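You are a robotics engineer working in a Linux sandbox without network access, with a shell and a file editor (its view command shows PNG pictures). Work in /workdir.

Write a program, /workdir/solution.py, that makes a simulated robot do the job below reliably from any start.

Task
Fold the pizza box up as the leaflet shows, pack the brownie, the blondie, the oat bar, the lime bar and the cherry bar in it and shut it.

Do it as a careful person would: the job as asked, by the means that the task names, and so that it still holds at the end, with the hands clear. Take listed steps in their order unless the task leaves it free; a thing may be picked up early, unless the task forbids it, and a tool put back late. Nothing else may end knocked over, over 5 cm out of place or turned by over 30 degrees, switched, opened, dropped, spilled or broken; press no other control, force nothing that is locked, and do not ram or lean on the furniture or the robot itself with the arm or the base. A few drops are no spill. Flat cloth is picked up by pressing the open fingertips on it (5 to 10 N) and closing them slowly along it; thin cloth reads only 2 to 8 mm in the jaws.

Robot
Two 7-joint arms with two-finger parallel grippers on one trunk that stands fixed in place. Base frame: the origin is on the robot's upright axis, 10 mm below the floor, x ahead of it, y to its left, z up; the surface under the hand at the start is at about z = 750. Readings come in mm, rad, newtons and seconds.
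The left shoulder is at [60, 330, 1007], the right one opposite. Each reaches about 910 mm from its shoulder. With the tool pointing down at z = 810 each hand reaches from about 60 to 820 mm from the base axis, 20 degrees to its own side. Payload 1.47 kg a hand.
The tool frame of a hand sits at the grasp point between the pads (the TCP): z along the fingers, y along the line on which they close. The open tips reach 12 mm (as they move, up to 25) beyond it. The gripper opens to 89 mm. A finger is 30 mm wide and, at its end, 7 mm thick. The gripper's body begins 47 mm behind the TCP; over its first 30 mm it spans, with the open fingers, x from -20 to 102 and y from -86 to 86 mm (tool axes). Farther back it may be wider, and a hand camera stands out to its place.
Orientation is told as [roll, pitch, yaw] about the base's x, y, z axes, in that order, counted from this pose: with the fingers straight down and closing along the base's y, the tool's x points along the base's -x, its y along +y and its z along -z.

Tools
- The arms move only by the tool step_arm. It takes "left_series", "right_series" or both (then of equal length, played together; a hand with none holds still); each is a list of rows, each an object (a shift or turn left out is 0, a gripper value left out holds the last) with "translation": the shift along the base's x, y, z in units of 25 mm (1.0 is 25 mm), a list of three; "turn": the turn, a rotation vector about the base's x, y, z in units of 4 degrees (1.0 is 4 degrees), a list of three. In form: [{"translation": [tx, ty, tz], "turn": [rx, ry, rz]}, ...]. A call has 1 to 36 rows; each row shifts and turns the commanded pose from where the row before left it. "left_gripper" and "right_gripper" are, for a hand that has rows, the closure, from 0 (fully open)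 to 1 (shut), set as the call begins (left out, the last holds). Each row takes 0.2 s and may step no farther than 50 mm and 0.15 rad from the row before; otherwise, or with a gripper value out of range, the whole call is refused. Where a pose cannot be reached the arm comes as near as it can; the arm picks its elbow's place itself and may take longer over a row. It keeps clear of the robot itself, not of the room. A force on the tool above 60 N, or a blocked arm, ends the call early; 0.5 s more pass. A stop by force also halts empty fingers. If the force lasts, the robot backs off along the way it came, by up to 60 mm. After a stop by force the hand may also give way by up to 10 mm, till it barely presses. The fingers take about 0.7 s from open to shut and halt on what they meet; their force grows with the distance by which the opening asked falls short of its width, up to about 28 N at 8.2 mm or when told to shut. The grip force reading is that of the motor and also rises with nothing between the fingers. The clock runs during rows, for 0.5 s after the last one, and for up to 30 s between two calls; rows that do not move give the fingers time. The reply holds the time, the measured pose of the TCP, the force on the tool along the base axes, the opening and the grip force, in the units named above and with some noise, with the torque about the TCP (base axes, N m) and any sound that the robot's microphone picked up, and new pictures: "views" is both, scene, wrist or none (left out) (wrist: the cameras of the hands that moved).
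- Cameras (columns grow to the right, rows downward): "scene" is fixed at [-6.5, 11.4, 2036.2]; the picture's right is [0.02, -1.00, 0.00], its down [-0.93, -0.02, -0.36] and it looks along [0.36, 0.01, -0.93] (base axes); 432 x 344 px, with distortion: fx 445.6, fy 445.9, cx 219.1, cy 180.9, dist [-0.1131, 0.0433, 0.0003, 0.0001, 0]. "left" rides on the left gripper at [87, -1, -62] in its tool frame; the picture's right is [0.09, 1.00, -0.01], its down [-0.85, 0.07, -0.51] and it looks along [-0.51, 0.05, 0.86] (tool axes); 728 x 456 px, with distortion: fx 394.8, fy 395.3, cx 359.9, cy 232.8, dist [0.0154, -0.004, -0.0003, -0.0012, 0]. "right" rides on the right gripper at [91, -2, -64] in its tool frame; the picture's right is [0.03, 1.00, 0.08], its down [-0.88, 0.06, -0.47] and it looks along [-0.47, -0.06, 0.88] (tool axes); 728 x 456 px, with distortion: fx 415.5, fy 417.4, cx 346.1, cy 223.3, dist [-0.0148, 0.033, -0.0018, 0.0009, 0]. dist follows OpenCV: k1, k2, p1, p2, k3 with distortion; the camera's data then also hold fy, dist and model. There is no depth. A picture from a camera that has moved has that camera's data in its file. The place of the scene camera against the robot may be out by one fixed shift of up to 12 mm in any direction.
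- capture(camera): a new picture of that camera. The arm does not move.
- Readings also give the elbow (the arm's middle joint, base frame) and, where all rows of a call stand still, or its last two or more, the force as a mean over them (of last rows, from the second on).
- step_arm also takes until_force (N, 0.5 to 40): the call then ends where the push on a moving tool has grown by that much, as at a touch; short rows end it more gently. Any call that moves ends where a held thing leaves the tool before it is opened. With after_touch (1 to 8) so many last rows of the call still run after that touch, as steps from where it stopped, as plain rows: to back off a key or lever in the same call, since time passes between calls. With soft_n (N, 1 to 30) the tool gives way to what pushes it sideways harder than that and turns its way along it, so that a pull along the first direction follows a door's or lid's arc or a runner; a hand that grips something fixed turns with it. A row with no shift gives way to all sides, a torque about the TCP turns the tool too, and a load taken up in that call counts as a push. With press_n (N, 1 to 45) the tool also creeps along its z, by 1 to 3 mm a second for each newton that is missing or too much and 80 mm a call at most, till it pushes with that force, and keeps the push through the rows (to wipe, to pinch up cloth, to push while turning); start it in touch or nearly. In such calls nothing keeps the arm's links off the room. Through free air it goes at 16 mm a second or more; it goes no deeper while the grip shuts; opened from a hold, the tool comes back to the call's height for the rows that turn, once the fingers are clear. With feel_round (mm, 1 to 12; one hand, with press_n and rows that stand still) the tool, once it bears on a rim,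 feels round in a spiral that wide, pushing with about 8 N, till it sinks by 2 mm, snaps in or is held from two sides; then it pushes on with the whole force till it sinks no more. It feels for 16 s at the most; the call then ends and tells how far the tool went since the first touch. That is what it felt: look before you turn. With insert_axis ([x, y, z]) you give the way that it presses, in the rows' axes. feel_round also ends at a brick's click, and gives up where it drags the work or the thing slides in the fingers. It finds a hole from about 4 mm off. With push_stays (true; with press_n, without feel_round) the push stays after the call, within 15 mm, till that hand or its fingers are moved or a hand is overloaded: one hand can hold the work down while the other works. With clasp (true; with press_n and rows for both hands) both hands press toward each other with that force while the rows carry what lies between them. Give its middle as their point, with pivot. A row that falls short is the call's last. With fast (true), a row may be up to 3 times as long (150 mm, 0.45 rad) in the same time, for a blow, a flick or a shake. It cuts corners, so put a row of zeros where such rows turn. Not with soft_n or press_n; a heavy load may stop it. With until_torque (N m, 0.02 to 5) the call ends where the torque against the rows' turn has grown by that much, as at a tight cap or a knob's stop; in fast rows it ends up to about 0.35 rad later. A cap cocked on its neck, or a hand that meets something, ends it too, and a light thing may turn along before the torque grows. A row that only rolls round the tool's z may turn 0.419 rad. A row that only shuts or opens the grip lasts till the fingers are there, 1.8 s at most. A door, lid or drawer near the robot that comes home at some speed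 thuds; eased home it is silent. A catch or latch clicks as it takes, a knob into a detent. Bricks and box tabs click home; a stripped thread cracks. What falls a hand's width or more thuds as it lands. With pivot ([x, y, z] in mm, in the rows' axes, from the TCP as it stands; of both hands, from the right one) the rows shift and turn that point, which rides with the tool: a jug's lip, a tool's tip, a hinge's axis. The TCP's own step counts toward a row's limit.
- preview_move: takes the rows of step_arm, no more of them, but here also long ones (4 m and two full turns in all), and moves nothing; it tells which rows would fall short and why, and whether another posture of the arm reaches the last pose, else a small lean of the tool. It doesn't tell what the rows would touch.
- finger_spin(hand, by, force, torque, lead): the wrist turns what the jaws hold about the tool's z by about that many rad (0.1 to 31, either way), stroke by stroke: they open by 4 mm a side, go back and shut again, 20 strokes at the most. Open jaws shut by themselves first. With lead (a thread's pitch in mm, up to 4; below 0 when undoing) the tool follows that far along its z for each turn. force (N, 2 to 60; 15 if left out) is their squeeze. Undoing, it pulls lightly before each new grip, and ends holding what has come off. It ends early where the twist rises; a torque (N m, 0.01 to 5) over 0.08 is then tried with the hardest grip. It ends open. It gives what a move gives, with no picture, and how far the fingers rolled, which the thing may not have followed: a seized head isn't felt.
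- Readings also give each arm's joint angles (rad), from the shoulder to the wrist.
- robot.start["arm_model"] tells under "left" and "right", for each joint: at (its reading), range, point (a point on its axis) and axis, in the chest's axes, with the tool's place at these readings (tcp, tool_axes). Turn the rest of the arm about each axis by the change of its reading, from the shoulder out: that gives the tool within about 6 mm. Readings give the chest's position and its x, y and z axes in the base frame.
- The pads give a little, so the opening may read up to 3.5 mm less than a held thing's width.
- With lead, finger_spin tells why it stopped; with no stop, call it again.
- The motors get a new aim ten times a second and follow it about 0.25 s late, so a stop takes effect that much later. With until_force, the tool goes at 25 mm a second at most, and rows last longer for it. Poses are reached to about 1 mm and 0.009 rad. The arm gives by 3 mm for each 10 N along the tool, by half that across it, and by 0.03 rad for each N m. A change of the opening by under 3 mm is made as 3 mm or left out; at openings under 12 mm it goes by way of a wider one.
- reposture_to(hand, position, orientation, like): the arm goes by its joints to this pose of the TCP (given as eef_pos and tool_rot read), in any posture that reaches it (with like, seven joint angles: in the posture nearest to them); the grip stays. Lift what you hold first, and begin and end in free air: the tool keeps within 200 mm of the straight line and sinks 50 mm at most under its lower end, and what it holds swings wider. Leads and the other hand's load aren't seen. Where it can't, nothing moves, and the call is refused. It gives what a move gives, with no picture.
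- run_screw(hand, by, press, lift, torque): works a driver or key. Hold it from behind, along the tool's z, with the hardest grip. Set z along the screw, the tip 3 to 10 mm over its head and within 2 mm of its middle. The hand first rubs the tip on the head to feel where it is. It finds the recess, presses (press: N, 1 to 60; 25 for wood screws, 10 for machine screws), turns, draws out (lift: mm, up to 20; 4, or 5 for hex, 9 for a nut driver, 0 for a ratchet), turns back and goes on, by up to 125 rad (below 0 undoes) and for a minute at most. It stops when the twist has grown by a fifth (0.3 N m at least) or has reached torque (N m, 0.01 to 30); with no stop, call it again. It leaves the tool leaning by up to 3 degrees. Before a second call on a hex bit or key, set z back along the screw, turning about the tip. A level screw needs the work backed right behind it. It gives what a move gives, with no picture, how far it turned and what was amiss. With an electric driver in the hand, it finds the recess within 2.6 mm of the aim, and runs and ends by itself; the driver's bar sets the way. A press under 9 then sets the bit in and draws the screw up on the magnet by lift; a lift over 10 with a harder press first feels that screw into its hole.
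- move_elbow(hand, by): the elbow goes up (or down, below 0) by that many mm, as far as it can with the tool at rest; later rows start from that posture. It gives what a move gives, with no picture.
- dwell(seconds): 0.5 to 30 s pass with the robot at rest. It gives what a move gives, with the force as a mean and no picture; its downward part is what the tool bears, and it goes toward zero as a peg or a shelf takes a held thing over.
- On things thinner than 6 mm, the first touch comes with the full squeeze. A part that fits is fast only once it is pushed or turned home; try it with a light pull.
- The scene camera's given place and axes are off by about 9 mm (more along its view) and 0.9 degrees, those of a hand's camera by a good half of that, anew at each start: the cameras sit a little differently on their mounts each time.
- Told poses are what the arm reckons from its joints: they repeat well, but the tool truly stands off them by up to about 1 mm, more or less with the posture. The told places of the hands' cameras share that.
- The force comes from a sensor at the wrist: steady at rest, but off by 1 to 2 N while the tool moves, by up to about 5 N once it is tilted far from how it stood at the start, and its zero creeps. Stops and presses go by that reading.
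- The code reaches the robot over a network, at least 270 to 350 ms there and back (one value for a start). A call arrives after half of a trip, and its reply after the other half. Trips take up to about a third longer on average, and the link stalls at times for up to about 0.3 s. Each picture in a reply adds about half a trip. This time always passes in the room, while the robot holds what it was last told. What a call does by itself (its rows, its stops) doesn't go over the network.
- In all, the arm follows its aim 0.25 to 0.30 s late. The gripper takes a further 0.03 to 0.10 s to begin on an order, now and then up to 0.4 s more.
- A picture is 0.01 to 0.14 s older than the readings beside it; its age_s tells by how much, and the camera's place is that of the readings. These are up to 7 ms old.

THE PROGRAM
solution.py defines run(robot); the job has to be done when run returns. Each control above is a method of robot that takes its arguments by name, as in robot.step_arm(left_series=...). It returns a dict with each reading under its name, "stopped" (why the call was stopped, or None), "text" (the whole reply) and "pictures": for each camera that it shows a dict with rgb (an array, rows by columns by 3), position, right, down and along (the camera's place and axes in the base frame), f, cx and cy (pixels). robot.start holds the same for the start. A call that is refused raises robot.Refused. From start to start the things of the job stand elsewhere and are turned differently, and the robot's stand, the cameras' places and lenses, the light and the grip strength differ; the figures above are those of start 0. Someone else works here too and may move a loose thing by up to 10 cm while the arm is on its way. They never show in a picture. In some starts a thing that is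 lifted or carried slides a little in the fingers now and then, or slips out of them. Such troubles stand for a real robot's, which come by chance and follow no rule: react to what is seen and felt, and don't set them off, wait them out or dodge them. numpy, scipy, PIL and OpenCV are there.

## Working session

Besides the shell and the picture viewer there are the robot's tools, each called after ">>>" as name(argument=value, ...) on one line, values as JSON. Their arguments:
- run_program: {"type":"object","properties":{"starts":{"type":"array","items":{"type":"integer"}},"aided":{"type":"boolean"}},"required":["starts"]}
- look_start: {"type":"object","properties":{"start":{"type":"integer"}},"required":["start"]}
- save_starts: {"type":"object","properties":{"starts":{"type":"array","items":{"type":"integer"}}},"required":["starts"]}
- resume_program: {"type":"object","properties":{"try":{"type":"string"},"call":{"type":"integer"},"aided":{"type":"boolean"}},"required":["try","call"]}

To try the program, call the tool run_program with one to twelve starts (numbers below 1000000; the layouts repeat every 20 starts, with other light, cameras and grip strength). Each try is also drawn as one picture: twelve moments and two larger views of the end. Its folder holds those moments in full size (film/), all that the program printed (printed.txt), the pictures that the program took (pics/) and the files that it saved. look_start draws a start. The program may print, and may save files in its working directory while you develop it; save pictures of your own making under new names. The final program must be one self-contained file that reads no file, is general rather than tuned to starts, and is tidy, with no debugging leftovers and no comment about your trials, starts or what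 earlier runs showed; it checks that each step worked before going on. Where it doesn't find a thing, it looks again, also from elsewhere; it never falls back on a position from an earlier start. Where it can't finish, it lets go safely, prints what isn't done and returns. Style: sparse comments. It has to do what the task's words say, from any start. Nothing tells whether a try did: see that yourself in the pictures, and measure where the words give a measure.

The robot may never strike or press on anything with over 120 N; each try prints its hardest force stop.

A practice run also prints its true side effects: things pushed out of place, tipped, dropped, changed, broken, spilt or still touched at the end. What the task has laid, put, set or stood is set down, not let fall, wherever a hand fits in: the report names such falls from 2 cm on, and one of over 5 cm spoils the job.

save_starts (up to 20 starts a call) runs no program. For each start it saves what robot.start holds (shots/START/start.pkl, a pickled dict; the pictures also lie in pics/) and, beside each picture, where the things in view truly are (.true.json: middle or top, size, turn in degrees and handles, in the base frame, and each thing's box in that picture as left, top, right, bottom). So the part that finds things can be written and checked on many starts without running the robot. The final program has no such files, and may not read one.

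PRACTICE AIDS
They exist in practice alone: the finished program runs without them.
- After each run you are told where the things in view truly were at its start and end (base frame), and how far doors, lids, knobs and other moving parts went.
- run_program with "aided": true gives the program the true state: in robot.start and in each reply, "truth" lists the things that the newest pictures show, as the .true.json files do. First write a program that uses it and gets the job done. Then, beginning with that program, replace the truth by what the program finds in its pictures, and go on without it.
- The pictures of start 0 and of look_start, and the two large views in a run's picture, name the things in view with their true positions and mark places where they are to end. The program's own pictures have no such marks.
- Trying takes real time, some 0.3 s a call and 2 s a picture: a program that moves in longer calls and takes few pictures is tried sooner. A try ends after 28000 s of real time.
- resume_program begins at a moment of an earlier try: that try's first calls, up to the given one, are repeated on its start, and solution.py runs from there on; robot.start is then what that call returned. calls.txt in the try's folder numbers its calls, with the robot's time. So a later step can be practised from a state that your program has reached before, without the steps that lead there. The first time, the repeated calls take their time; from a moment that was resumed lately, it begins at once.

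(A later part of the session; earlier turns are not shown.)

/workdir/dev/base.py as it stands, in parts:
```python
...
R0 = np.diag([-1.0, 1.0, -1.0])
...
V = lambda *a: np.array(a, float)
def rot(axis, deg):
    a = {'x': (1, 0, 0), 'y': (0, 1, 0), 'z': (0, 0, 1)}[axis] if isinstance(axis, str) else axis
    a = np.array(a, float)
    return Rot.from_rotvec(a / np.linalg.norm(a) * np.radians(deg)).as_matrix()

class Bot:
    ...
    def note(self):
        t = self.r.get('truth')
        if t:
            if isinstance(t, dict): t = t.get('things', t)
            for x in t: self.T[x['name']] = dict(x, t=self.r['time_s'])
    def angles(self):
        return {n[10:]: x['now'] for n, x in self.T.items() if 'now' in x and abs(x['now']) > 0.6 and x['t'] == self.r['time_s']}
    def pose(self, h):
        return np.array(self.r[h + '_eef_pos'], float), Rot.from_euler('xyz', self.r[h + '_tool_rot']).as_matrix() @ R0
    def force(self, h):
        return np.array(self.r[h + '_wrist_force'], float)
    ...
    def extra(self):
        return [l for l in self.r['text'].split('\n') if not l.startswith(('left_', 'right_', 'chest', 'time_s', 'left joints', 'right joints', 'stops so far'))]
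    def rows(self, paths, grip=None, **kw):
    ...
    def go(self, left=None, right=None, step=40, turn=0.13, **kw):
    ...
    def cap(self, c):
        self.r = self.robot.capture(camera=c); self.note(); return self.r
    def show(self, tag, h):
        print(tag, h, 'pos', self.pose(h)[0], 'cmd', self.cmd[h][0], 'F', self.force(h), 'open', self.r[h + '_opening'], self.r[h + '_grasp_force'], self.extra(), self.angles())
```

>>> run_program(starts=[6], aided=true)

```text
start 6: the program ran to its end; ended at 77 s after 42 calls; force stops 0; side effects: none; picture: runs/003_start6/film.png
truly, at the start (base frame, mm): pizza box middle [460.0, -27.0, 734.0], turned 0.0 degrees; brownie middle [668.0, -16.0, 755.0], turned -3.0 degrees; pizza box inside top [460.0, -25.0, 736.0], turned 0.0 degrees; blondie middle [692.0, -168.0, 755.0], turned 16.0 degrees; oat bar middle [666.0, 146.0, 755.0], turned 142.0 degrees; lime bar middle [681.0, 62.0, 756.0], turned 172.0 degrees; cherry bar middle [694.0, -77.0, 756.0], turned 20.0 degrees; pizza box right lid wing middle [563.0, 202.0, 734.0], turned to 0.0 degrees (shut 90.0, open 0.0); pizza box lid middle [462.0, 199.0, 734.0], turned to 0.0 degrees (shut 90.0, open 0.0); pizza box right back ear middle [572.0, 87.0, 734.0], turned to 0.0 degrees (shut 90.0, open 0.0); pizza box back wall middle [461.0, 89.0, 734.0], turned to -0.0 degrees (shut 90.0, open 0.0); pizza box lid flap middle [463.0, 305.0, 734.0], turned to 0.0 degrees (shut 90.0, open 0.0); pizza box left lid wing middle [362.0, 203.0, 734.0], turned to 0.0 degrees (shut 90.0, open 0.0); pizza box inner wall middle [459.0, -197.0, 734.0], turned to 0.0 degrees (shut 90.0, open 0.0); pizza box left back ear middle [351.0, 89.0, 734.0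], turned to 0.0 degrees (shut 90.0, open 0.0); pizza box wall top middle [459.0, -170.0, 734.0], turned to -0.0 degrees (shut 90.0, open 0.0)
truly, at the end (base frame, mm): pizza box middle [460.0, -27.0, 734.0], turned 0.0 degrees; brownie middle [668.0, -16.0, 755.0], turned -3.0 degrees; pizza box inside top [460.0, -25.0, 736.0], turned 0.0 degrees; blondie middle [692.0, -168.0, 755.0], turned 16.0 degrees; oat bar middle [666.0, 146.0, 755.0], turned 142.0 degrees; lime bar middle [681.0, 62.0, 756.0], turned 172.0 degrees; cherry bar middle [694.0, -77.0, 756.0], turned 20.0 degrees; pizza box inner wall middle [459.0, -197.0, 734.0], turned to 0.0 degrees (shut 90.0, open 0.0); pizza box wall top middle [459.0, -170.0, 734.0], turned to -0.0 degrees (shut 90.0, open 0.0); pizza box front wall middle [459.0, -143.0, 734.0], turned to -0.0 degrees (shut 90.0, open 0.0); pizza box right front ear middle [570.0, -145.0, 734.0], turned to -0.0 degrees (shut 90.0, open 0.0); pizza box left front ear middle [349.0, -144.0, 734.0], turned to -0.0 degrees (shut 90.0, open 0.0); pulp strainer middle [410.0, -476.0, 745.0], turned -91.0 degrees; pizza box right lid wing middle [563.0, 202.0, 734.0], turned to 0.0 degrees (shut 90.0, open 0.0); pizza box lid middle [462.0, 199.0, 734.0], turned to 0.0 degrees (shut 90.0, open 0.0); pizza box right back ear middle [572.0, 87.0, 734.0], turned to 0.0 degrees (shut 90.0, open 0.0)
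truly, parts that move: pizza box right lid wing turns from 90 (shut) to 0 (open) degrees: 0 at the start, 0 to 0 on the way, 0 at the end; pizza box lid turns from 90 (shut) to 0 (open) degrees: 0 at the start, 0 to 0 on the way, 0 at the end; pizza box right back ear turns from 90 (shut) to 0 (open) degrees: 0 at the start, 0 to 0 on the way, 0 at the end; pizza box back wall turns from 90 (shut) to 0 (open) degrees: -0 at the start, -0 to -0 on the way, -0 at the end; pizza box lid flap turns from 90 (shut) to 0 (open) degrees: 0 at the start, 0 to 0 on the way, 0 at the end; pizza box left lid wing turns from 90 (shut) to 0 (open) degrees: 0 at the start, 0 to 0 on the way, 0 at the end; pizza box inner wall turns from 90 (shut) to 0 (open) degrees: 0 at the start, 0 to 0 on the way, 0 at the end; pizza box left back ear turns from 90 (shut) to 0 (open) degrees: 0 at the start, 0 to 0 on the way, 0 at the end
ght pos [ 480.7 -289.2  755.5] cmd [ 480.7 -289.2  755.5] F [0.1 0.1 0.8] open 0.0 18.9 ["stopped in row 11 (right hand): the force on the tool changed by as much as was asked; the commanded pose now lies on the row's line, as far along as the tool got"] {}
[0.611, 0.0, 0.0] [-0.07, 0.02, 0.02]
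touch x 50 right pos [ 479.7 -290.7  753.3] cmd [ 479.7 -290.7  753.3] F [0.5 0.2 1.1] open 0.0 19.5 ["stopped in row 11 (right hand): the force on the tool changed by as much as was asked; the commanded pose now lies on the row's line, as far along as the tool got"] {}
[0.878, 0.0, 0.002] [-0.13, 0.05, 0.06]
touch y 10 right pos [ 480.1 -289.8  759.4] cmd [ 480.1 -289.8  759.4] F [-0.1  0.3  0.4] open 0.0 19.2 ["stopped in row 11 (right hand): the force on the tool changed by as much as was asked; the commanded pose now lies on the row's line, as far along as the tool got"] {}
[-0.002, 0.173, 0.0] [-0.04, -0.03, 0.01]
touch y 20 right pos [ 480.2 -289.6  760.8] cmd [ 480.2 -289.6  760.8] F [-0.6  0.5  0.1] open 0.0 19.4 ["stopped in row 10 (right hand): the force on the tool changed by as much as was asked; the commanded pose now lies on the row's line, as far along as the tool got"] {}
[0.002, 0.349, 0.0] [-0.07, -0.06, 0.02]
touch y 40 right pos [ 478.9 -290.3  761. ] cmd [ 478.9 -290.3  761. ] F [-0.9  0.8  0.1] open 0.0 19.6 ["stopped in row 10 (right hand): the force on the tool changed by as much as was asked; the commanded pose now lies on the row's line, as far along as the tool got"] {}
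[-0.002, 0.695, -0.002] [-0.08, -0.07, 0.07]
touch y 55 right pos [ 480.4 -290.   758.9] cmd [ 480.4 -290.   758.9] F [-1.3  0.8  0. ] open 0.0 18.8 ["stopped in row 11 (right hand): the force on the tool changed by as much as was asked; the commanded pose now lies on the row's line, as far along as the tool got"] {}
[0.002, 0.969, 0.0] [-0.07, -0.02, 0.11]
touch y -10 right pos [ 480.8 -289.5  759.6] cmd [ 480.8 -289.5  759.6] F [ 0.7 -0.1  0.4] open 0.0 19.2 ["stopped in row 10 (right hand): the force on the tool changed by as much as was asked; the commanded pose now lies on the row's line, as far along as the tool got"] {}
[-0.005, -0.18, 0.002] [0.01, 0.09, 0.0]
touch y -20 right pos [ 479.3 -290.3  761. ] cmd [ 479.3 -290.3  761. ] F [ 0.5 -0.6  0.9] open 0.0 18.7 ["stopped in row 10 (right hand): the force on the tool changed by as much as was asked; the commanded pose now lies on the row's line, as far along as the tool got"] {}
[0.0, -0.347, 0.0] [0.07, 0.1, 0.02]
```

```bash
cd /workdir && cut -c1-130 runs/003_start6/printed.txt | head -18; python3 -c "
import pkgutil; print([m.name for m in pkgutil.iter_modules() if 'site-packages' in str(m.module_finder) or 'dist-packages' in str(m.module_finder)])"; which gcc g++ cc
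```

```text
<class 'list'>
above right pos [ 479.4 -289.   752.9] cmd [ 480. -290.  753.] F [-0.2  0.3  0. ] open 88.8 0.0 [] {}
touch 0 right pos [ 479.7 -289.3  745.2] cmd [ 479.7 -289.3  745.2] F [-0.1 -0.1  0.5] open 88.8 0.0 ["stopped in row 10 (right ha
still right pos [ 479.7 -289.3  745.2] cmd [ 479.7 -289.3  745.2] F [0.1 0.  0.4] open 88.8 0.1 [] {}
above right pos [ 479.9 -290.2  762.5] cmd [ 480. -290.  763.] F [-0.1 -0.1  0.2] open 44.8 0.0 [] {}
touch 0.5 right pos [ 480.2 -290.1  756.4] cmd [ 480.2 -290.1  756.4] F [ 0.  -0.1 -0.1] open 44.8 0.0 ["stopped in row 9 (right h
still right pos [ 480.2 -290.1  756.3] cmd [ 480.2 -290.1  756.4] F [0.  0.2 0. ] open 44.8 0.1 [] {}
above right pos [ 480.  -290.3  764.3] cmd [ 480. -290.  765.] F [0.1 0.1 0. ] open 0.0 19.3 [] {}
touch 1 right pos [ 480.1 -290.2  757.1] cmd [ 480.1 -290.2  757.1] F [ 0.  -0.2  0.4] open 0.0 18.7 ["stopped in row 10 (right ha
still right pos [ 480.  -290.2  757.1] cmd [ 480.1 -290.2  757.1] F [0.  0.  0.1] open 0.0 19.4 [] {}
touch x 10 right pos [ 479.9 -290.1  757.6] cmd [ 479.9 -290.1  757.6] F [ 0.1 -0.1  0.6] open 0.0 19.4 ["stopped in row 10 (right
[0.176, 0.0, -0.002] [0.0, 0.01, 0.0]
touch x 20 right pos [ 479.7 -290.2  757.2] cmd [ 479.7 -290.2  757.2] F [ 0.4 -0.1  0.7] open 0.0 19.0 ["stopped in row 11 (right
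[0.347, 0.002, 0.0] [-0.01, 0.05, 0.03]
touch x 35 right pos [ 480.7 -289.2  755.5] cmd [ 480.7 -289.2  755.5] F [0.1 0.1 0.8] open 0.0 18.9 ["stopped in row 11 (right ha
[0.611, 0.0, 0.0] [-0.07, 0.02, 0.02]
touch x 50 right pos [ 479.7 -290.7  753.3] cmd [ 479.7 -290.7  753.3] F [0.5 0.2 1.1] open 0.0 19.5 ["stopped in row 11 (right ha
[0.878, 0.0, 0.002] [-0.13, 0.05, 0.06]
['OpenGL', 'PIL', 'absl', 'etils', 'fsspec', 'glfw', 'importlib_resources', 'mujoco', 'numpy', 'scipy', 'typing_extensions', 'zipp']
which: no gcc in (/usr/local/sbin:/usr/local/bin:/usr/sbin:/usr/bin:/sbin:/bin)
which: no g++ in (/usr/local/sbin:/usr/local/bin:/usr/sbin:/usr/bin:/sbin:/bin)
which: no cc in (/usr/local/sbin:/usr/local/bin:/usr/sbin:/usr/bin:/sbin:/bin)
```

```bash
cd /workdir && cat >> dev/base.py <<'EOF'

PIV = {'back wall': (0, 91.5), 'front wall': (0, -91.5), 'inner wall': (0, -146.2), 'wall top': (0, -139.5), 'lid': (0, 139.7), 'lid flap': (0, 313),
       'left side': (-86.5, 0), 'right side': (86.5, 0), 'left lid wing': (-81.7, 226.5), 'right lid wing': (81.7, 226.5)}

class Frame:
    def __init__(self, c, yaw):
        self.c = V(*c); self.yaw = yaw; self.R = rot('z', yaw)
    def P(self, x, y, z): return self.c + self.R @ V(x, y, z)
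    def inv(self, p): return self.R.T @ (p - self.c)
    def tip(self, x, y, z, Q=np.eye(3), at=(0, 0, 24)):
        R = self.R @ Q @ R0
        return self.P(x, y, z) - R @ V(*at), R

def flat_frame(T):
    A = [(0, 0)]; B = [T['pizza box']['centre'][:2]]
    for n, q in PIV.items():
        if 'pizza box ' + n in T: A.append(q); B.append(T['pizza box ' + n]['pivot'][:2])
    A = np.array(A, float); B = np.array(B, float)
    a = (A - A.mean(0)) @ [1, 1j]; b = (B - B.mean(0)) @ [1, 1j]
    w = np.angle((b * a.conj()).sum())
    c = B.mean(0) @ [1, 1j] - np.exp(1j * w) * (A.mean(0) @ [1, 1j])
    return Frame((c.real, c.imag, T['pizza box']['foot_top_z'][0]), np.degrees(w))
EOF
sed -i "s/return \[l for l in self.r\['text'\]/return [l[:90] for l in self.r['text']/" dev/base.py
cat dev/base.py > solution.py; cat >> solution.py <<'EOF'

def run(robot):
    b = Bot(robot)
    F = flat_frame(b.T); print(F.c, F.yaw)
    QL = rot('x', -20)
    b.go(left=F.tip(0, 75, 15, QL), right=F.tip(-156, -50, 10), grip=1)
    b.go(left=F.tip(0, 75, -5, QL), step=2, until_force=3); b.show('hold', 'left')
    b.rows({'left': [b.cmd['left']] * 5}, press_n=15, insert_axis=[0, 0, -1], push_stays=True); b.show('hold', 'left')
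    b.go(right=F.tip(-156, -50, -5), step=1.5, until_force=2); b.show('table', 'right')
    z = F.inv(b.pose('right')[0])[2] - 24; print('table at', z); F.c[2] += z
    b.go(right=F.tip(-156, -50, 0.6))
    b.go(right=F.tip(-140, -50, 0.6), step=1, until_force=3); b.show('edge', 'right')
    xe = F.inv(b.pose('right')[0])[0] + 15; print('edge', xe)
    xh = xe + 48
    def arc(t, d=1.0):
        t = np.radians(t)
        return F.tip(xh - (48 - d) * np.cos(t) - 1.5 * np.sin(t) - 15, -50, 0.6 + 48 * np.sin(t))
    b.rows({'right': [arc(0)]}); b.show('pre', 'right')
    for ts in ((2, 4, 6), (9, 12, 15), (20, 25, 30), (35, 40, 45)):
        b.rows({'right': [arc(t) for t in ts]}, views='wrist' if ts[-1] in (15, 45) else 'none'); b.show('arc %s' % ts[-1], 'right')
    b.go(right=F.tip(-156, -50, 35), views='wrist'); b.show('released', 'right')
    b.go(right=F.tip(-156, -50, 2))
    b.go(right=F.tip(-146, -50, 2), step=2, until_force=3); b.show('again', 'right')
    b.rows({'right': [F.tip(xh - 48 * np.cos(np.radians(t)) - 15, -50, 2 + (t - 25) * .5) for t in range(30, 75, 5)]})
    for ang in (90, 110, 130, 150):
        h = 30 if ang < 120 else 22 if ang < 140 else 17
        b.go(right=F.tip(xh - 16.5 + h * np.tan(np.radians(ang - 90)), -50, h + 1.5), step=4, views='wrist'); b.show('pushed %s' % ang, 'right')
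        b.go(right=F.tip(-146, -50, 15), step=5, views='wrist'); b.show('released', 'right')
    robot.dwell(seconds=20); b.cap('right'); b.show('later', 'right'); print(b.T['pizza box'], b.force('left'))
EOF
```

```text
(no output)
```

>>> run_program(starts=[6], aided=true)

```text
start 6: the program crashed; ended at 80 s after 25 calls; force stops 0; side effects: bake box is still touched; picture: runs/004_start6/film.png
truly, at the start (base frame, mm): pizza box middle [460.0, -27.0, 734.0], turned 0.0 degrees; brownie middle [668.0, -16.0, 755.0], turned -3.0 degrees; pizza box inside top [460.0, -25.0, 736.0], turned 0.0 degrees; blondie middle [692.0, -168.0, 755.0], turned 16.0 degrees; oat bar middle [666.0, 146.0, 755.0], turned 142.0 degrees; lime bar middle [681.0, 62.0, 756.0], turned 172.0 degrees; cherry bar middle [694.0, -77.0, 756.0], turned 20.0 degrees; pizza box right lid wing middle [563.0, 202.0, 734.0], turned to 0.0 degrees (shut 90.0, open 0.0); pizza box lid middle [462.0, 199.0, 734.0], turned to 0.0 degrees (shut 90.0, open 0.0); pizza box right back ear middle [572.0, 87.0, 734.0], turned to 0.0 degrees (shut 90.0, open 0.0); pizza box back wall middle [461.0, 89.0, 734.0], turned to -0.0 degrees (shut 90.0, open 0.0); pizza box lid flap middle [463.0, 305.0, 734.0], turned to 0.0 degrees (shut 90.0, open 0.0); pizza box left lid wing middle [362.0, 203.0, 734.0], turned to 0.0 degrees (shut 90.0, open 0.0); pizza box inner wall middle [459.0, -197.0, 734.0], turned to 0.0 degrees (shut 90.0, open 0.0); pizza box left back ear middle [351.0, 89.0, 734.0], turned to 0.0 degrees (shut 90.0, open 0.0); pizza box wall top middle [459.0, -170.0, 734.0], turned to -0.0 degrees (shut 90.0, open 0.0)
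truly, at the end (base frame, mm): pizza box middle [461.0, -27.0, 734.0], turned -1.0 degrees; brownie middle [668.0, -16.0, 755.0], turned -3.0 degrees; pizza box inside top [461.0, -26.0, 736.0], turned -1.0 degrees; blondie middle [692.0, -168.0, 755.0], turned 16.0 degrees; oat bar middle [666.0, 146.0, 755.0], turned 142.0 degrees; lime bar middle [681.0, 62.0, 756.0], turned 172.0 degrees; cherry bar middle [694.0, -77.0, 756.0], turned 20.0 degrees; pizza box back wall middle [462.0, 88.0, 734.0], turned to 0.0 degrees (shut 90.0, open 0.0); pizza box left side middle [350.0, -26.0, 734.0], turned to 0.0 degrees (shut 90.0, open 0.0); pizza box left front ear middle [349.0, -144.0, 734.0], turned to -0.0 degrees (shut 90.0, open 0.0); pizza box right back ear middle [572.0, 87.0, 734.0], turned to 0.0 degrees (shut 90.0, open 0.0); pizza box left back ear middle [351.0, 89.0, 734.0], turned to 0.0 degrees (shut 90.0, open 0.0); pizza box right side middle [571.0, -28.0, 734.0], turned to 0.0 degrees (shut 90.0, open 0.0); pizza box lid middle [463.0, 199.0, 734.0], turned to -0.0 degrees (shut 90.0, open 0.0); pizza box front wall middle [460.0, -143.0, 734.0], turned to -0.0 degrees (shut 90.0, open 0.0); pizza box wall top middle [459.0, -170.0, 734.0], turned to -0.0 degrees (shut 90.0, open 0.0)
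truly, parts that move: pizza box right lid wing turns from 90 (shut) to 0 (open) degrees: 0 at the start, 0 to 0 on the way, 0 at the end; pizza box lid turns from 90 (shut) to 0 (open) degrees: 0 at the start, 0 to 0 on the way, -0 at the end; pizza box right back ear turns from 90 (shut) to 0 (open) degrees: 0 at the start, 0 to 0 on the way, 0 at the end; pizza box back wall turns from 90 (shut) to 0 (open) degrees: -0 at the start, -0 to -0 on the way, 0 at the end; pizza box lid flap turns from 90 (shut) to 0 (open) degrees: 0 at the start, 0 to 0 on the way, 0 at the end; pizza box left lid wing turns from 90 (shut) to 0 (open) degrees: 0 at the start, 0 to 0 on the way, 0 at the end; pizza box inner wall turns from 90 (shut) to 0 (open) degrees: 0 at the start, 0 to 0 on the way, 0 at the end; pizza box left back ear turns from 90 (shut) to 0 (open) degrees: 0 at the start, 0 to 0 on the way, 0 at the end
1 (right hand): the force on the tool changed by as much as was asked; the'] {}
edge -133.92415616024317
pre right pos [310.7 -75.8 757.4] cmd [311.8 -75.7 757.7] F [-1.7  0.2 -0.1] open 0.0 18.3 [] {}
arc 6 right pos [312.2 -75.2 763. ] cmd [311.9 -75.7 762.7] F [ 0.2  0.2 -0.1] open 0.0 18.9 [] {}
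arc 15 right pos [312.6 -75.9 770. ] cmd [313.  -75.7 770.1] F [ 0.  -0.1  0.2] open 0.0 19.1 [] {}
arc 30 right pos [317.  -75.8 781.7] cmd [317.3 -75.8 781.7] F [ 0.  -0.1 -0.1] open 0.0 19.6 [] {}
arc 45 right pos [324.8 -75.8 791.5] cmd [324.5 -75.8 791.6] F [ 0.3 -0.1  0. ] open 0.0 19.2 [] {}
released right pos [303.8 -75.5 792.1] cmd [303.7 -75.6 792.1] F [-0.2 -0.2  0.1] open 0.0 19.2 [] {}
again right pos [310.8 -75.4 758.7] cmd [310.8 -75.4 758.7] F [-0.1 -0.1  0.1] open 0.0 19.0 ['stopped in row 5 (right hand): the force on the tool changed by as much as was asked; the '] {}
pushed 90 right pos [357.8 -76.3 788.6] cmd [357.3 -76.1 788.6] F [-0.2  0.   0.1] open 0.0 18.9 [] {}
released right pos [313.3 -76.6 772.7] cmd [313.7 -75.7 772.1] F [0.  0.  0.1] open 0.0 18.9 [] {}
pushed 110 right pos [367.5 -75.8 789.3] cmd [368.2 -76.2 788.6] F [-0.1 -0.1 -0.2] open 0.0 18.6 [] {}
released right pos [313.3 -75.9 772.1] cmd [313.7 -75.7 772.1] F [0.  0.2 0.2] open 0.0 19.3 [] {}
pushed 130 right pos [375.8 -75.6 780.6] cmd [375.8 -76.2 780.6] F [0.  0.  0.2] open 0.0 19.1 [] {}
released right pos [313.7 -76.3 771.5] cmd [313.7 -75.7 772.1] F [0.1 0.1 0.1] open 0.0 19.2 [] {}
pushed 150 right pos [385.5 -76.  774.9] cmd [386.7 -76.3 775.6] F [-0.4 -0.1  0.2] open 0.0 19.0 [] {}
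released right pos [312.  -76.2 772.1] cmd [313.7 -75.7 772.1] F [ 0.   0.2 -0.1] open 0.0 19.0 [] {}
Traceback (most recent call last):
  File "solution.py", line 117, in run
    robot.dwell(seconds=20); b.cap('right'); b.show('later', 'right'); print(b.T['pizza box'], b.force('left'))
                             ~~~~~^^^^^^^^^
  File "solution.py", line 64, in cap
    self.r = self.robot.capture(camera=c); self.note(); return self.r
                                           ~~~~~~~~~^^
  File "solution.py", line 26, in note
    for x in t: self.T[x['name']] = dict(x, t=self.r['time_s'])
                                              ~~~~~~^^^^^^^^^^
KeyError: 'time_s'
```

```bash
cd /workdir && head -6 runs/004_start6/printed.txt; cat runs/004_start6/calls.txt | head -9
```

```text
[460.1 -26.9 733. ] -0.47533197894150364
hold left pos [461.1  56.3 760.2] cmd [461.1  56.3 760.2] F [-0.8 -0.2  0.4] open 0.0 19.3 ['stopped in row 8 (left hand): the force on the tool changed by as much as was asked; the c'] {}
hold left pos [462.5  55.4 758.9] cmd [462.5  55.4 758.9] F [-3.   0.5 14.4] open 0.0 19.5 [] {}
table right pos [303.7 -74.9 757.1] cmd [303.7 -74.9 757.1] F [ 0.  -0.1  0.2] open 0.0 18.7 ['stopped in row 9 (right hand): the force on the tool changed by as much as was asked; the '] {}
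table at 0.10000000000002274
edge right pos [310.8 -76.1 757.6] cmd [310.8 -76.1 757.6] F [-0.1  0.1  0.3] open 0.0 19.0 ['stopped in row 11 (right hand): the force on the tool changed by as much as was asked; the'] {}
1 2.8 s step_arm
2 5.3 s step_arm
3 7.1 s step_arm
4 9.7 s step_arm
5 10.8 s step_arm
6 13.8 s step_arm
7 14.8 s step_arm
8 16.3 s step_arm
9 17.8 s step_arm
```

```bash
cd /workdir && python3 - <<'EOF'
s=open('dev/base.py').read()
s=s.replace("self.r = self.robot.capture(camera=c); self.note()","self.r = {**self.r, **self.robot.capture(camera=c)}; self.note()")
open('dev/base.py','w').write(s)
EOF
cat dev/base.py > solution.py; cat >> solution.py <<'EOF'

def run(robot):
    b = Bot(robot)
    F = flat_frame(b.T); print(F.c, F.yaw)
    p = b.cmd['left'][0]
    b.go(left=(p, rot('z', 135) @ R0)); b.go(left=(p, rot('z', 270) @ R0)); print(b.r['left_joint angles'], b.r['left_elbow'])
    QL = rot('x', -15) @ rot('z', 270)
    b.go(right=F.tip(-156, -50, 10), grip=1)
    b.go(left=F.tip(0, 60, 15, QL, at=(0, 0, 12)))
    b.go(left=F.tip(0, 60, -5, QL, at=(0, 0, 12)), step=2, until_force=3); b.show('hold', 'left')
    b.rows({'left': [b.cmd['left']] * 5}, press_n=25, insert_axis=[0, 0, -1], push_stays=True); b.show('hold', 'left'); print(b.r['left_joint angles'], b.r['left_elbow'])
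    b.go(right=F.tip(-156, -50, -5), step=1.5, until_force=2)
    z = F.inv(b.pose('right')[0])[2] - 24; print('table at', z); F.c[2] += z
    b.go(right=F.tip(-156, -50, 0.4))
    b.go(right=F.tip(-140, -50, 0.4), step=1, until_force=3); b.show('edge', 'right')
    xe = F.inv(b.pose('right')[0])[0] + 15; print('edge', xe)
    xh = xe + 48
    ax = list(F.R @ V(1, 0, 0))
    b.rows({'right': [b.cmd['right']] * 5}, press_n=7, insert_axis=ax); b.show('pre', 'right')
    def arc(t):
        t = np.radians(t)
        return F.R @ V(- 48 * np.cos(t) - 1.5 * np.sin(t), 0, 48 * np.sin(t))
    t0 = 0
    for ts in ((1, 2, 4, 6), (9, 12, 15), (20, 25, 30)):
        p, R = b.cmd['right']
        b.rows({'right': [(p + arc(t) - arc(t0), R) for t in ts]}, press_n=7, insert_axis=ax, views='wrist'); b.show('arc %s' % ts[-1], 'right')
        t0 = ts[-1]
EOF
```

```text
(no output)
```

>>> run_program(starts=[6], aided=true)

```text
start 6: the program ran to its end; ended at 32 s after 13 calls; force stops 0; side effects: bake box is still touched; picture: runs/005_start6/film.png
truly, at the start (base frame, mm): pizza box middle [460.0, -27.0, 734.0], turned 0.0 degrees; brownie middle [668.0, -16.0, 755.0], turned -3.0 degrees; pizza box inside top [460.0, -25.0, 736.0], turned 0.0 degrees; blondie middle [692.0, -168.0, 755.0], turned 16.0 degrees; oat bar middle [666.0, 146.0, 755.0], turned 142.0 degrees; lime bar middle [681.0, 62.0, 756.0], turned 172.0 degrees; cherry bar middle [694.0, -77.0, 756.0], turned 20.0 degrees; pizza box right lid wing middle [563.0, 202.0, 734.0], turned to 0.0 degrees (shut 90.0, open 0.0); pizza box lid middle [462.0, 199.0, 734.0], turned to 0.0 degrees (shut 90.0, open 0.0); pizza box right back ear middle [572.0, 87.0, 734.0], turned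 to 0.0 degrees (shut 90.0, open 0.0); pizza box back wall middle [461.0, 89.0, 734.0], turned to -0.0 degrees (shut 90.0, open 0.0); pizza box lid flap middle [463.0, 305.0, 734.0], turned to 0.0 degrees (shut 90.0, open 0.0); pizza box left lid wing middle [362.0, 203.0, 734.0], turned to 0.0 degrees (shut 90.0, open 0.0); pizza box inner wall middle [459.0, -197.0, 734.0], turned to 0.0 degrees (shut 90.0, open 0.0); pizza box left back ear middle [351.0, 89.0, 734.0], turned to 0.0 degrees (shut 90.0, open 0.0); pizza box wall top middle [459.0, -170.0, 734.0], turned to -0.0 degrees (shut 90.0, open 0.0)
truly, at the end (base frame, mm): pizza box middle [461.0, -27.0, 734.0], turned 0.0 degrees; brownie middle [668.0, -16.0, 755.0], turned -3.0 degrees; pizza box inside top [461.0, -26.0, 736.0], turned 0.0 degrees; blondie middle [692.0, -168.0, 755.0], turned 16.0 degrees; oat bar middle [666.0, 146.0, 755.0], turned 142.0 degrees; lime bar middle [681.0, 62.0, 756.0], turned 172.0 degrees; cherry bar middle [694.0, -77.0, 756.0], turned 20.0 degrees; pizza box back wall middle [462.0, 89.0, 734.0], turned to 0.0 degrees (shut 90.0, open 0.0); pizza box left side middle [350.0, -26.0, 735.0], turned to 1.2 degrees (shut 90.0, open 0.0); pizza box left front ear middle [350.0, -144.0, 735.0], turned to -0.0 degrees (shut 90.0, open 0.0); pizza box right back ear middle [572.0, 87.0, 734.0], turned to 0.0 degrees (shut 90.0, open 0.0); pizza box right side middle [572.0, -28.0, 734.0], turned to 0.0 degrees (shut 90.0, open 0.0); pizza box left back ear middle [351.0, 89.0, 735.0], turned to 0.0 degrees (shut 90.0, open 0.0); pizza box front wall middle [460.0, -143.0, 734.0], turned to -0.0 degrees (shut 90.0, open 0.0); pizza box lid middle [463.0, 199.0, 734.0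], turned to -0.0 degrees (shut 90.0, open 0.0); pizza box wall top middle [460.0, -170.0, 734.0], turned to -0.0 degrees (shut 90.0, open 0.0)
truly, parts that move: pizza box right lid wing turns from 90 (shut) to 0 (open) degrees: 0 at the start, 0 to 0 on the way, 0 at the end; pizza box lid turns from 90 (shut) to 0 (open) degrees: 0 at the start, 0 to 0 on the way, -0 at the end; pizza box right back ear turns from 90 (shut) to 0 (open) degrees: 0 at the start, 0 to 0 on the way, 0 at the end; pizza box back wall turns from 90 (shut) to 0 (open) degrees: -0 at the start, -0 to -0 on the way, 0 at the end; pizza box lid flap turns from 90 (shut) to 0 (open) degrees: 0 at the start, 0 to 0 on the way, 0 at the end; pizza box left lid wing turns from 90 (shut) to 0 (open) degrees: 0 at the start, 0 to 0 on the way, 0 at the end; pizza box inner wall turns from 90 (shut) to 0 (open) degrees: 0 at the start, 0 to 0 on the way, 0 at the end; pizza box left back ear turns from 90 (shut) to 0 (open) degrees: 0 at the start, 0 to 0 on the way, 0 at the end
[460.1 -26.9 733. ] -0.47533197894150364
[0.22, 0.056, 0.101, 1.936, -0.007, 1.152, 1.899] [126.0, 310.1, 1296.9]
hold left pos [460.7  36.7 751.3] cmd [460.7  36.7 751.3] F [-0.2 -0.1  0. ] open 88.8 0.2 ['stopped in row 6 (left hand): the force on the tool changed by as much as was asked; the c'] {}
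hold left pos [463.3  35.3 749.9] cmd [463.3  35.3 749.9] F [-5.2  3.  23.9] open 89.9 1.8 [] {}
[0.325, 0.436, 0.262, 2.243, 0.319, 0.361, 1.831] [216.9, 263.1, 1251.0]
table at 0.10000000000002274
edge right pos [310.7 -75.8 757.6] cmd [310.7 -75.8 757.6] F [ 0.  -0.1 -0.1] open 0.0 18.6 ['stopped in row 10 (right hand): the force on the tool changed by as much as was asked; the'] {}
edge -134.02664152286522
pre right pos [310.8 -76.  757.2] cmd [310.8 -76.  757.2] F [-7.2 -2.1  4.7] open 0.0 18.5 [] {}
arc 6 right pos [311.2 -76.  760.9] cmd [311.2 -76.  760.9] F [-5.2 -0.2 -1.3] open 0.0 18.8 [] {'left side': 3.2}
arc 15 right pos [318.3 -75.8 770. ] cmd [318.3 -75.8 770. ] F [ 0.  -0.1  0.2] open 0.0 18.1 [] {'left side': 1.2}
arc 30 right pos [331.3 -75.6 781.1] cmd [331.3 -75.6 781.1] F [ 0.   0.  -0.1] open 0.0 17.9 [] {'left side': 1.2}
```

```bash
cd /workdir && cat runs/005_start6/calls.txt | tr '\n' ';'; cat dev/base.py > solution.py; cat >> solution.py <<'EOF'

def run(robot):
    b = Bot(robot)
    F = Frame((460.1, -26.9, 733.1), -0.475)
    xe = -134
    ax = list(F.R @ V(1, 0, 0))
    def arc(t):
        t = np.radians(t)
        return F.R @ V(- 48 * np.cos(t) - 1.5 * np.sin(t), 0, 48 * np.sin(t))
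    p, R = b.cmd['right']
    b.rows({'right': [(p + arc(t) - arc(0), R) for t in (0, 0, 0, 0, 2, 6, 12, 20, 28, 36, 44)]}, press_n=10, insert_axis=ax, views='wrist'); b.show('arc', 'right')
    print(F.inv(b.pose('right')[0]))
    b.go(right=F.tip(-156, -50, 25), views='wrist'); b.show('released', 'right')
EOF
```

```text
1 4.6 s step_arm;2 9.2 s step_arm;3 12.2 s step_arm;4 14.6 s step_arm;5 16.6 s step_arm;6 18.5 s step_arm;7 21.2 s step_arm;8 22.3 s step_arm;9 25.1 s step_arm;10 27.0 s step_arm;11 28.6 s step_arm;12 30.3 s step_arm;13 32.0 s step_arm;
```

>>> resume_program(try="005_start6", call=9, aided=true)

```text
start 6: the program ran to its end; ended at 30 s after 2 calls; force stops 0; side effects: bake box is still touched; picture: runs/006_start6/film.png
truly, at the start (base frame, mm): pizza box middle [460.0, -27.0, 734.0], turned 0.0 degrees; brownie middle [668.0, -16.0, 755.0], turned -3.0 degrees; pizza box inside top [460.0, -25.0, 736.0], turned 0.0 degrees; blondie middle [692.0, -168.0, 755.0], turned 16.0 degrees; oat bar middle [666.0, 146.0, 755.0], turned 142.0 degrees; lime bar middle [681.0, 62.0, 756.0], turned 172.0 degrees; cherry bar middle [694.0, -77.0, 756.0], turned 20.0 degrees; pizza box right lid wing middle [563.0, 202.0, 734.0], turned to 0.0 degrees (shut 90.0, open 0.0); pizza box lid middle [462.0, 199.0, 734.0], turned to 0.0 degrees (shut 90.0, open 0.0); pizza box right back ear middle [572.0, 87.0, 734.0], turned to 0.0 degrees (shut 90.0, open 0.0); pizza box back wall middle [461.0, 89.0, 734.0], turned to -0.0 degrees (shut 90.0, open 0.0); pizza box lid flap middle [463.0, 305.0, 734.0], turned to 0.0 degrees (shut 90.0, open 0.0); pizza box left lid wing middle [362.0, 203.0, 734.0], turned to 0.0 degrees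 (shut 90.0, open 0.0); pizza box inner wall middle [459.0, -197.0, 734.0], turned to 0.0 degrees (shut 90.0, open 0.0); pizza box left back ear middle [351.0, 89.0, 734.0], turned to 0.0 degrees (shut 90.0, open 0.0); pizza box wall top middle [459.0, -170.0, 734.0], turned to -0.0 degrees (shut 90.0, open 0.0)
truly, at the end (base frame, mm): pizza box middle [461.0, -27.0, 734.0], turned 0.0 degrees; brownie middle [668.0, -16.0, 755.0], turned -3.0 degrees; pizza box inside top [461.0, -26.0, 736.0], turned 0.0 degrees; blondie middle [692.0, -168.0, 755.0], turned 16.0 degrees; oat bar middle [666.0, 146.0, 755.0], turned 142.0 degrees; lime bar middle [681.0, 62.0, 756.0], turned 172.0 degrees; cherry bar middle [694.0, -77.0, 756.0], turned 20.0 degrees; pizza box back wall middle [462.0, 89.0, 734.0], turned to 0.0 degrees (shut 90.0, open 0.0); pizza box left side middle [350.0, -26.0, 734.0], turned to 0.8 degrees (shut 90.0, open 0.0); pizza box left front ear middle [349.0, -144.0, 734.0], turned to -0.0 degrees (shut 90.0, open 0.0); pizza box right back ear middle [572.0, 87.0, 734.0], turned to 0.0 degrees (shut 90.0, open 0.0); pizza box right side middle [571.0, -28.0, 734.0], turned to 0.0 degrees (shut 90.0, open 0.0); pizza box left back ear middle [351.0, 89.0, 734.0], turned to 0.0 degrees (shut 90.0, open 0.0); pizza box lid middle [463.0, 199.0, 734.0], turned to -0.0 degrees (shut 90.0, open 0.0); pizza box front wall middle [460.0, -143.0, 734.0], turned to 0.0 degrees (shut 90.0, open 0.0); pizza box wall top middle [460.0, -170.0, 734.0], turned to -0.0 degrees (shut 90.0, open 0.0)
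truly, parts that move: pizza box right lid wing turns from 90 (shut) to 0 (open) degrees: 0 at the start, 0 to 0 on the way, 0 at the end; pizza box lid turns from 90 (shut) to 0 (open) degrees: 0 at the start, 0 to 0 on the way, -0 at the end; pizza box right back ear turns from 90 (shut) to 0 (open) degrees: 0 at the start, 0 to 0 on the way, 0 at the end; pizza box back wall turns from 90 (shut) to 0 (open) degrees: -0 at the start, -0 to -0 on the way, 0 at the end; pizza box lid flap turns from 90 (shut) to 0 (open) degrees: 0 at the start, 0 to 0 on the way, 0 at the end; pizza box left lid wing turns from 90 (shut) to 0 (open) degrees: 0 at the start, 0 to 0 on the way, 0 at the end; pizza box inner wall turns from 90 (shut) to 0 (open) degrees: 0 at the start, 0 to 0 on the way, 0 at the end; pizza box left back ear turns from 90 (shut) to 0 (open) degrees: 0 at the start, 0 to 0 on the way, 0 at the end
arc right pos [337.6 -76.7 790.5] cmd [337.6 -76.7 790.5] F [0.1 0.  0.1] open 0.0 18.2 [] {'left side': 0.8}
[-122.1  -50.8   57.4]
released right pos [304.3 -75.2 782.5] cmd [303.7 -75.6 782.1] F [ 0.2 -0.4 -0.2] open 0.0 17.8 [] {'left side': 0.8}
```

```bash
cd /workdir && cat dev/base.py > solution.py; cat >> solution.py <<'EOF'

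def run(robot):
    b = Bot(robot)
    F = Frame((460.1, -26.9, 733.1), -0.475)
    np.set_printoptions(precision=2)
    def log(tag):
        print(tag, F.inv(b.cmd['right'][0]) + V(15, 0, -24), F.inv(b.pose('right')[0]) + V(15, 0, -24), b.force('right'), b.r['right_tool_rot'], b.angles(), b.force('left'))
    for d in (1, 2, 3, 4):
        b.rows({'right': [F.tip(-149 + d, -50, 0.6)] * 3}); log('in')
    for z in np.arange(1.1, 9, 0.7):
        b.rows({'right': [F.tip(-149 + d + z * z / 96, -50, z)] * 3}, views='wrist'); log('up')
EOF
```

```text
(no output)
```

>>> resume_program(try="005_start6", call=9, aided=true)

```text
start 6: the program ran to its end; ended at 51 s after 16 calls; force stops 0; side effects: bake box is still touched; picture: runs/007_start6/film.png
truly, at the start (base frame, mm): pizza box middle [460.0, -27.0, 734.0], turned 0.0 degrees; brownie middle [668.0, -16.0, 755.0], turned -3.0 degrees; pizza box inside top [460.0, -25.0, 736.0], turned 0.0 degrees; blondie middle [692.0, -168.0, 755.0], turned 16.0 degrees; oat bar middle [666.0, 146.0, 755.0], turned 142.0 degrees; lime bar middle [681.0, 62.0, 756.0], turned 172.0 degrees; cherry bar middle [694.0, -77.0, 756.0], turned 20.0 degrees; pizza box right lid wing middle [563.0, 202.0, 734.0], turned to 0.0 degrees (shut 90.0, open 0.0); pizza box lid middle [462.0, 199.0, 734.0], turned to 0.0 degrees (shut 90.0, open 0.0); pizza box right back ear middle [572.0, 87.0, 734.0], turned to 0.0 degrees (shut 90.0, open 0.0); pizza box back wall middle [461.0, 89.0, 734.0], turned to -0.0 degrees (shut 90.0, open 0.0); pizza box lid flap middle [463.0, 305.0, 734.0], turned to 0.0 degrees (shut 90.0, open 0.0); pizza box left lid wing middle [362.0, 203.0, 734.0], turned to 0.0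 degrees (shut 90.0, open 0.0); pizza box inner wall middle [459.0, -197.0, 734.0], turned to 0.0 degrees (shut 90.0, open 0.0); pizza box left back ear middle [351.0, 89.0, 734.0], turned to 0.0 degrees (shut 90.0, open 0.0); pizza box wall top middle [459.0, -170.0, 734.0], turned to -0.0 degrees (shut 90.0, open 0.0)
truly, at the end (base frame, mm): pizza box middle [462.0, -27.0, 734.0], turned 0.0 degrees; brownie middle [668.0, -16.0, 755.0], turned -3.0 degrees; pizza box inside top [462.0, -26.0, 736.0], turned 0.0 degrees; blondie middle [692.0, -168.0, 755.0], turned 16.0 degrees; oat bar middle [666.0, 146.0, 755.0], turned 142.0 degrees; lime bar middle [681.0, 62.0, 756.0], turned 172.0 degrees; cherry bar middle [694.0, -77.0, 756.0], turned 20.0 degrees; pizza box back wall middle [463.0, 88.0, 734.0], turned to 0.0 degrees (shut 90.0, open 0.0); pizza box left side middle [352.0, -27.0, 735.0], turned to 1.3 degrees (shut 90.0, open 0.0); pizza box left front ear middle [351.0, -144.0, 735.0], turned to -0.0 degrees (shut 90.0, open 0.0); pizza box right back ear middle [573.0, 87.0, 734.0], turned to 0.0 degrees (shut 90.0, open 0.0); pizza box right side middle [573.0, -28.0, 734.0], turned to 0.0 degrees (shut 90.0, open 0.0); pizza box left back ear middle [352.0, 88.0, 735.0], turned to 0.0 degrees (shut 90.0, open 0.0); pizza box front wall middle [462.0, -143.0, 734.0], turned to -0.0 degrees (shut 90.0, open 0.0); pizza box lid middle [463.0, 199.0, 734.0], turned to -0.0 degrees (shut 90.0, open 0.0); pizza box wall top middle [462.0, -171.0, 734.0], turned to -0.0 degrees (shut 90.0, open 0.0)
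truly, parts that move: pizza box right lid wing turns from 90 (shut) to 0 (open) degrees: 0 at the start, 0 to 0 on the way, 0 at the end; pizza box lid turns from 90 (shut) to 0 (open) degrees: 0 at the start, 0 to 0 on the way, -0 at the end; pizza box right back ear turns from 90 (shut) to 0 (open) degrees: 0 at the start, 0 to 0 on the way, 0 at the end; pizza box back wall turns from 90 (shut) to 0 (open) degrees: -0 at the start, -0 to -0 on the way, 0 at the end; pizza box lid flap turns from 90 (shut) to 0 (open) degrees: 0 at the start, 0 to 0 on the way, 0 at the end; pizza box left lid wing turns from 90 (shut) to 0 (open) degrees: 0 at the start, 0 to 0 on the way, 0 at the end; pizza box inner wall turns from 90 (shut) to 0 (open) degrees: 0 at the start, 0 to 0 on the way, 0 at the end; pizza box left back ear turns from 90 (shut) to 0 (open) degrees: 0 at the start, 0 to 0 on the way, 0 at the end
in [-133.   -50.     0.6] [-133.99  -50.04    0.2 ] [-2.7 -0.8  0.4] [0.0, 0.006, -0.009] {} [-3.6  2.  24.6]
in [-132.   -50.     0.6] [-133.99  -49.84    0.  ] [-4.4  0.   2.1] [-0.005, 0.0, -0.005] {} [-3.3  1.9 24.4]
in [-131.   -50.     0.6] [-133.89  -49.74    0.  ] [-6.  -1.2  3.3] [-0.007, 0.003, -0.005] {} [-3.4  2.1 24.3]
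in [-130.   -50.     0.6] [-133.59  -49.83    0.  ] [-8.3 -1.   4.2] [-0.007, 0.005, -0.003] {} [-2.9  1.8 24. ]
up [-129.99  -50.      1.1 ] [-133.49  -49.93    0.  ] [-8.  -1.1  4.5] [-0.007, 0.005, -0.003] {} [-2.8  1.8 24. ]
up [-129.97  -50.      1.8 ] [-133.29  -49.83    0.2 ] [-6.7 -1.3  0.7] [-0.007, 0.007, -0.005] {} [-2.7  1.8 24. ]
up [-129.93  -50.      2.5 ] [-132.89  -50.03    1.  ] [-4.7 -0.4 -0.9] [-0.005, 0.005, -0.003] {'left side': 1.3} [-2.4  1.8 24.1]
up [-129.89  -50.      3.2 ] [-132.79  -50.03    1.9 ] [-4.6 -0.3 -1.2] [-0.005, 0.005, -0.003] {'left side': 2.3} [-2.4  1.6 23.8]
up [-129.84  -50.      3.9 ] [-132.59  -50.13    1.9 ] [-4.2 -0.6 -1. ] [-0.005, 0.005, -0.003] {'left side': 2.3} [-2.2  1.5 23.6]
up [-129.78  -50.      4.6 ] [-132.09  -50.52    2.9 ] [-4.7  0.  -1. ] [-0.005, 0.005, -0.003] {'left side': 2.7} [-2.   1.3 23.5]
up [-129.71  -50.      5.3 ] [-131.99  -50.22    4.3 ] [-5.1 -0.2  0.1] [-0.005, 0.005, -0.003] {'left side': 1.9} [-2.1  1.3 24.1]
up [-129.63  -50.      6.  ] [-131.79  -50.32    4.3 ] [-4.9  0.   0. ] [-0.005, 0.003, -0.003] {'left side': 1.9} [-1.9  1.4 23.9]
up [-129.53  -50.      6.7 ] [-128.99  -50.2     6.5 ] [0. 0. 0.] [-0.005, -0.002, -0.006] {'left side': 1.3} [-2.3  1.3 24.1]
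up [-129.43  -50.      7.4 ] [-129.29  -50.1     6.7 ] [0.  0.1 0. ] [-0.005, -0.002, -0.006] {'left side': 1.3} [-2.   1.2 24.1]
up [-129.32  -50.      8.1 ] [-129.49  -50.1     7.7 ] [ 0.1  0.  -0.1] [-0.005, -0.002, -0.006] {'left side': 1.3} [-2.1  1.2 24. ]
up [-129.19  -50.      8.8 ] [-128.89  -49.49    8.7 ] [-0.1  0.   0.1] [-0.005, -0.002, -0.006] {'left side': 1.3} [-2.3  1.2 24. ]
```

```bash
cd /workdir && cat dev/base.py > solution.py; cat >> solution.py <<'EOF'

def run(robot):
    b = Bot(robot)
    F = Frame((460.1, -26.9, 733.1), -0.475)
    np.set_printoptions(precision=2)
    b.go(right=F.tip(-160, -50, 10))
    b.go(right=F.tip(-100, -200, 150), grip=0)
    b.go(right=F.tip(-100, -200, 150, rot('z', -135)))
    Q = rot('y', -4) @ rot('z', -270)
    b.go(right=F.tip(-100, -200, 150, Q)); print(b.r['right_joint angles'], b.r['right_elbow'])
    at = V(0, 44.4, 12.2); print((Q @ R0) @ at)
    def log(tag):
        p, R = b.pose('right'); pc, Rc = b.cmd['right']
        print(tag, F.inv(pc + Rc @ at), F.inv(p + R @ at), b.force('right'), b.angles(), b.extra())
    b.go(right=F.tip(-141, -45, 10, Q, at))
    b.go(right=F.tip(-141, -45, -3, Q, at), step=1.5, until_force=2); log('table')
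    p, R = b.pose('right'); z0 = F.inv(p + R @ at)[2]
    b.go(right=F.tip(-141, -45, z0 + .5, Q, at))
    b.go(right=F.tip(-128, -45, z0 + .5, Q, at), step=1, until_force=3); log('edge')
    p, R = b.pose('right'); xe = F.inv(p + R @ at)[0]
    d = 4
    b.rows({'right': [F.tip(xe + d, -45, z0 + 1.5, Q, at)] * 3}); log('in')
    for z in (1, 2, 3, 4, 5, 6, 8, 10, 14, 18, 24):
        b.rows({'right': [F.tip(xe + d + z * z / 96, -45, z0 + 1.5 + z, Q, at)] * 2}, views='wrist'); log('up')
    b.go(right=F.tip(-150, -45, 26, Q, at), views='wrist'); log('released')
EOF
```

```text
(no output)
```

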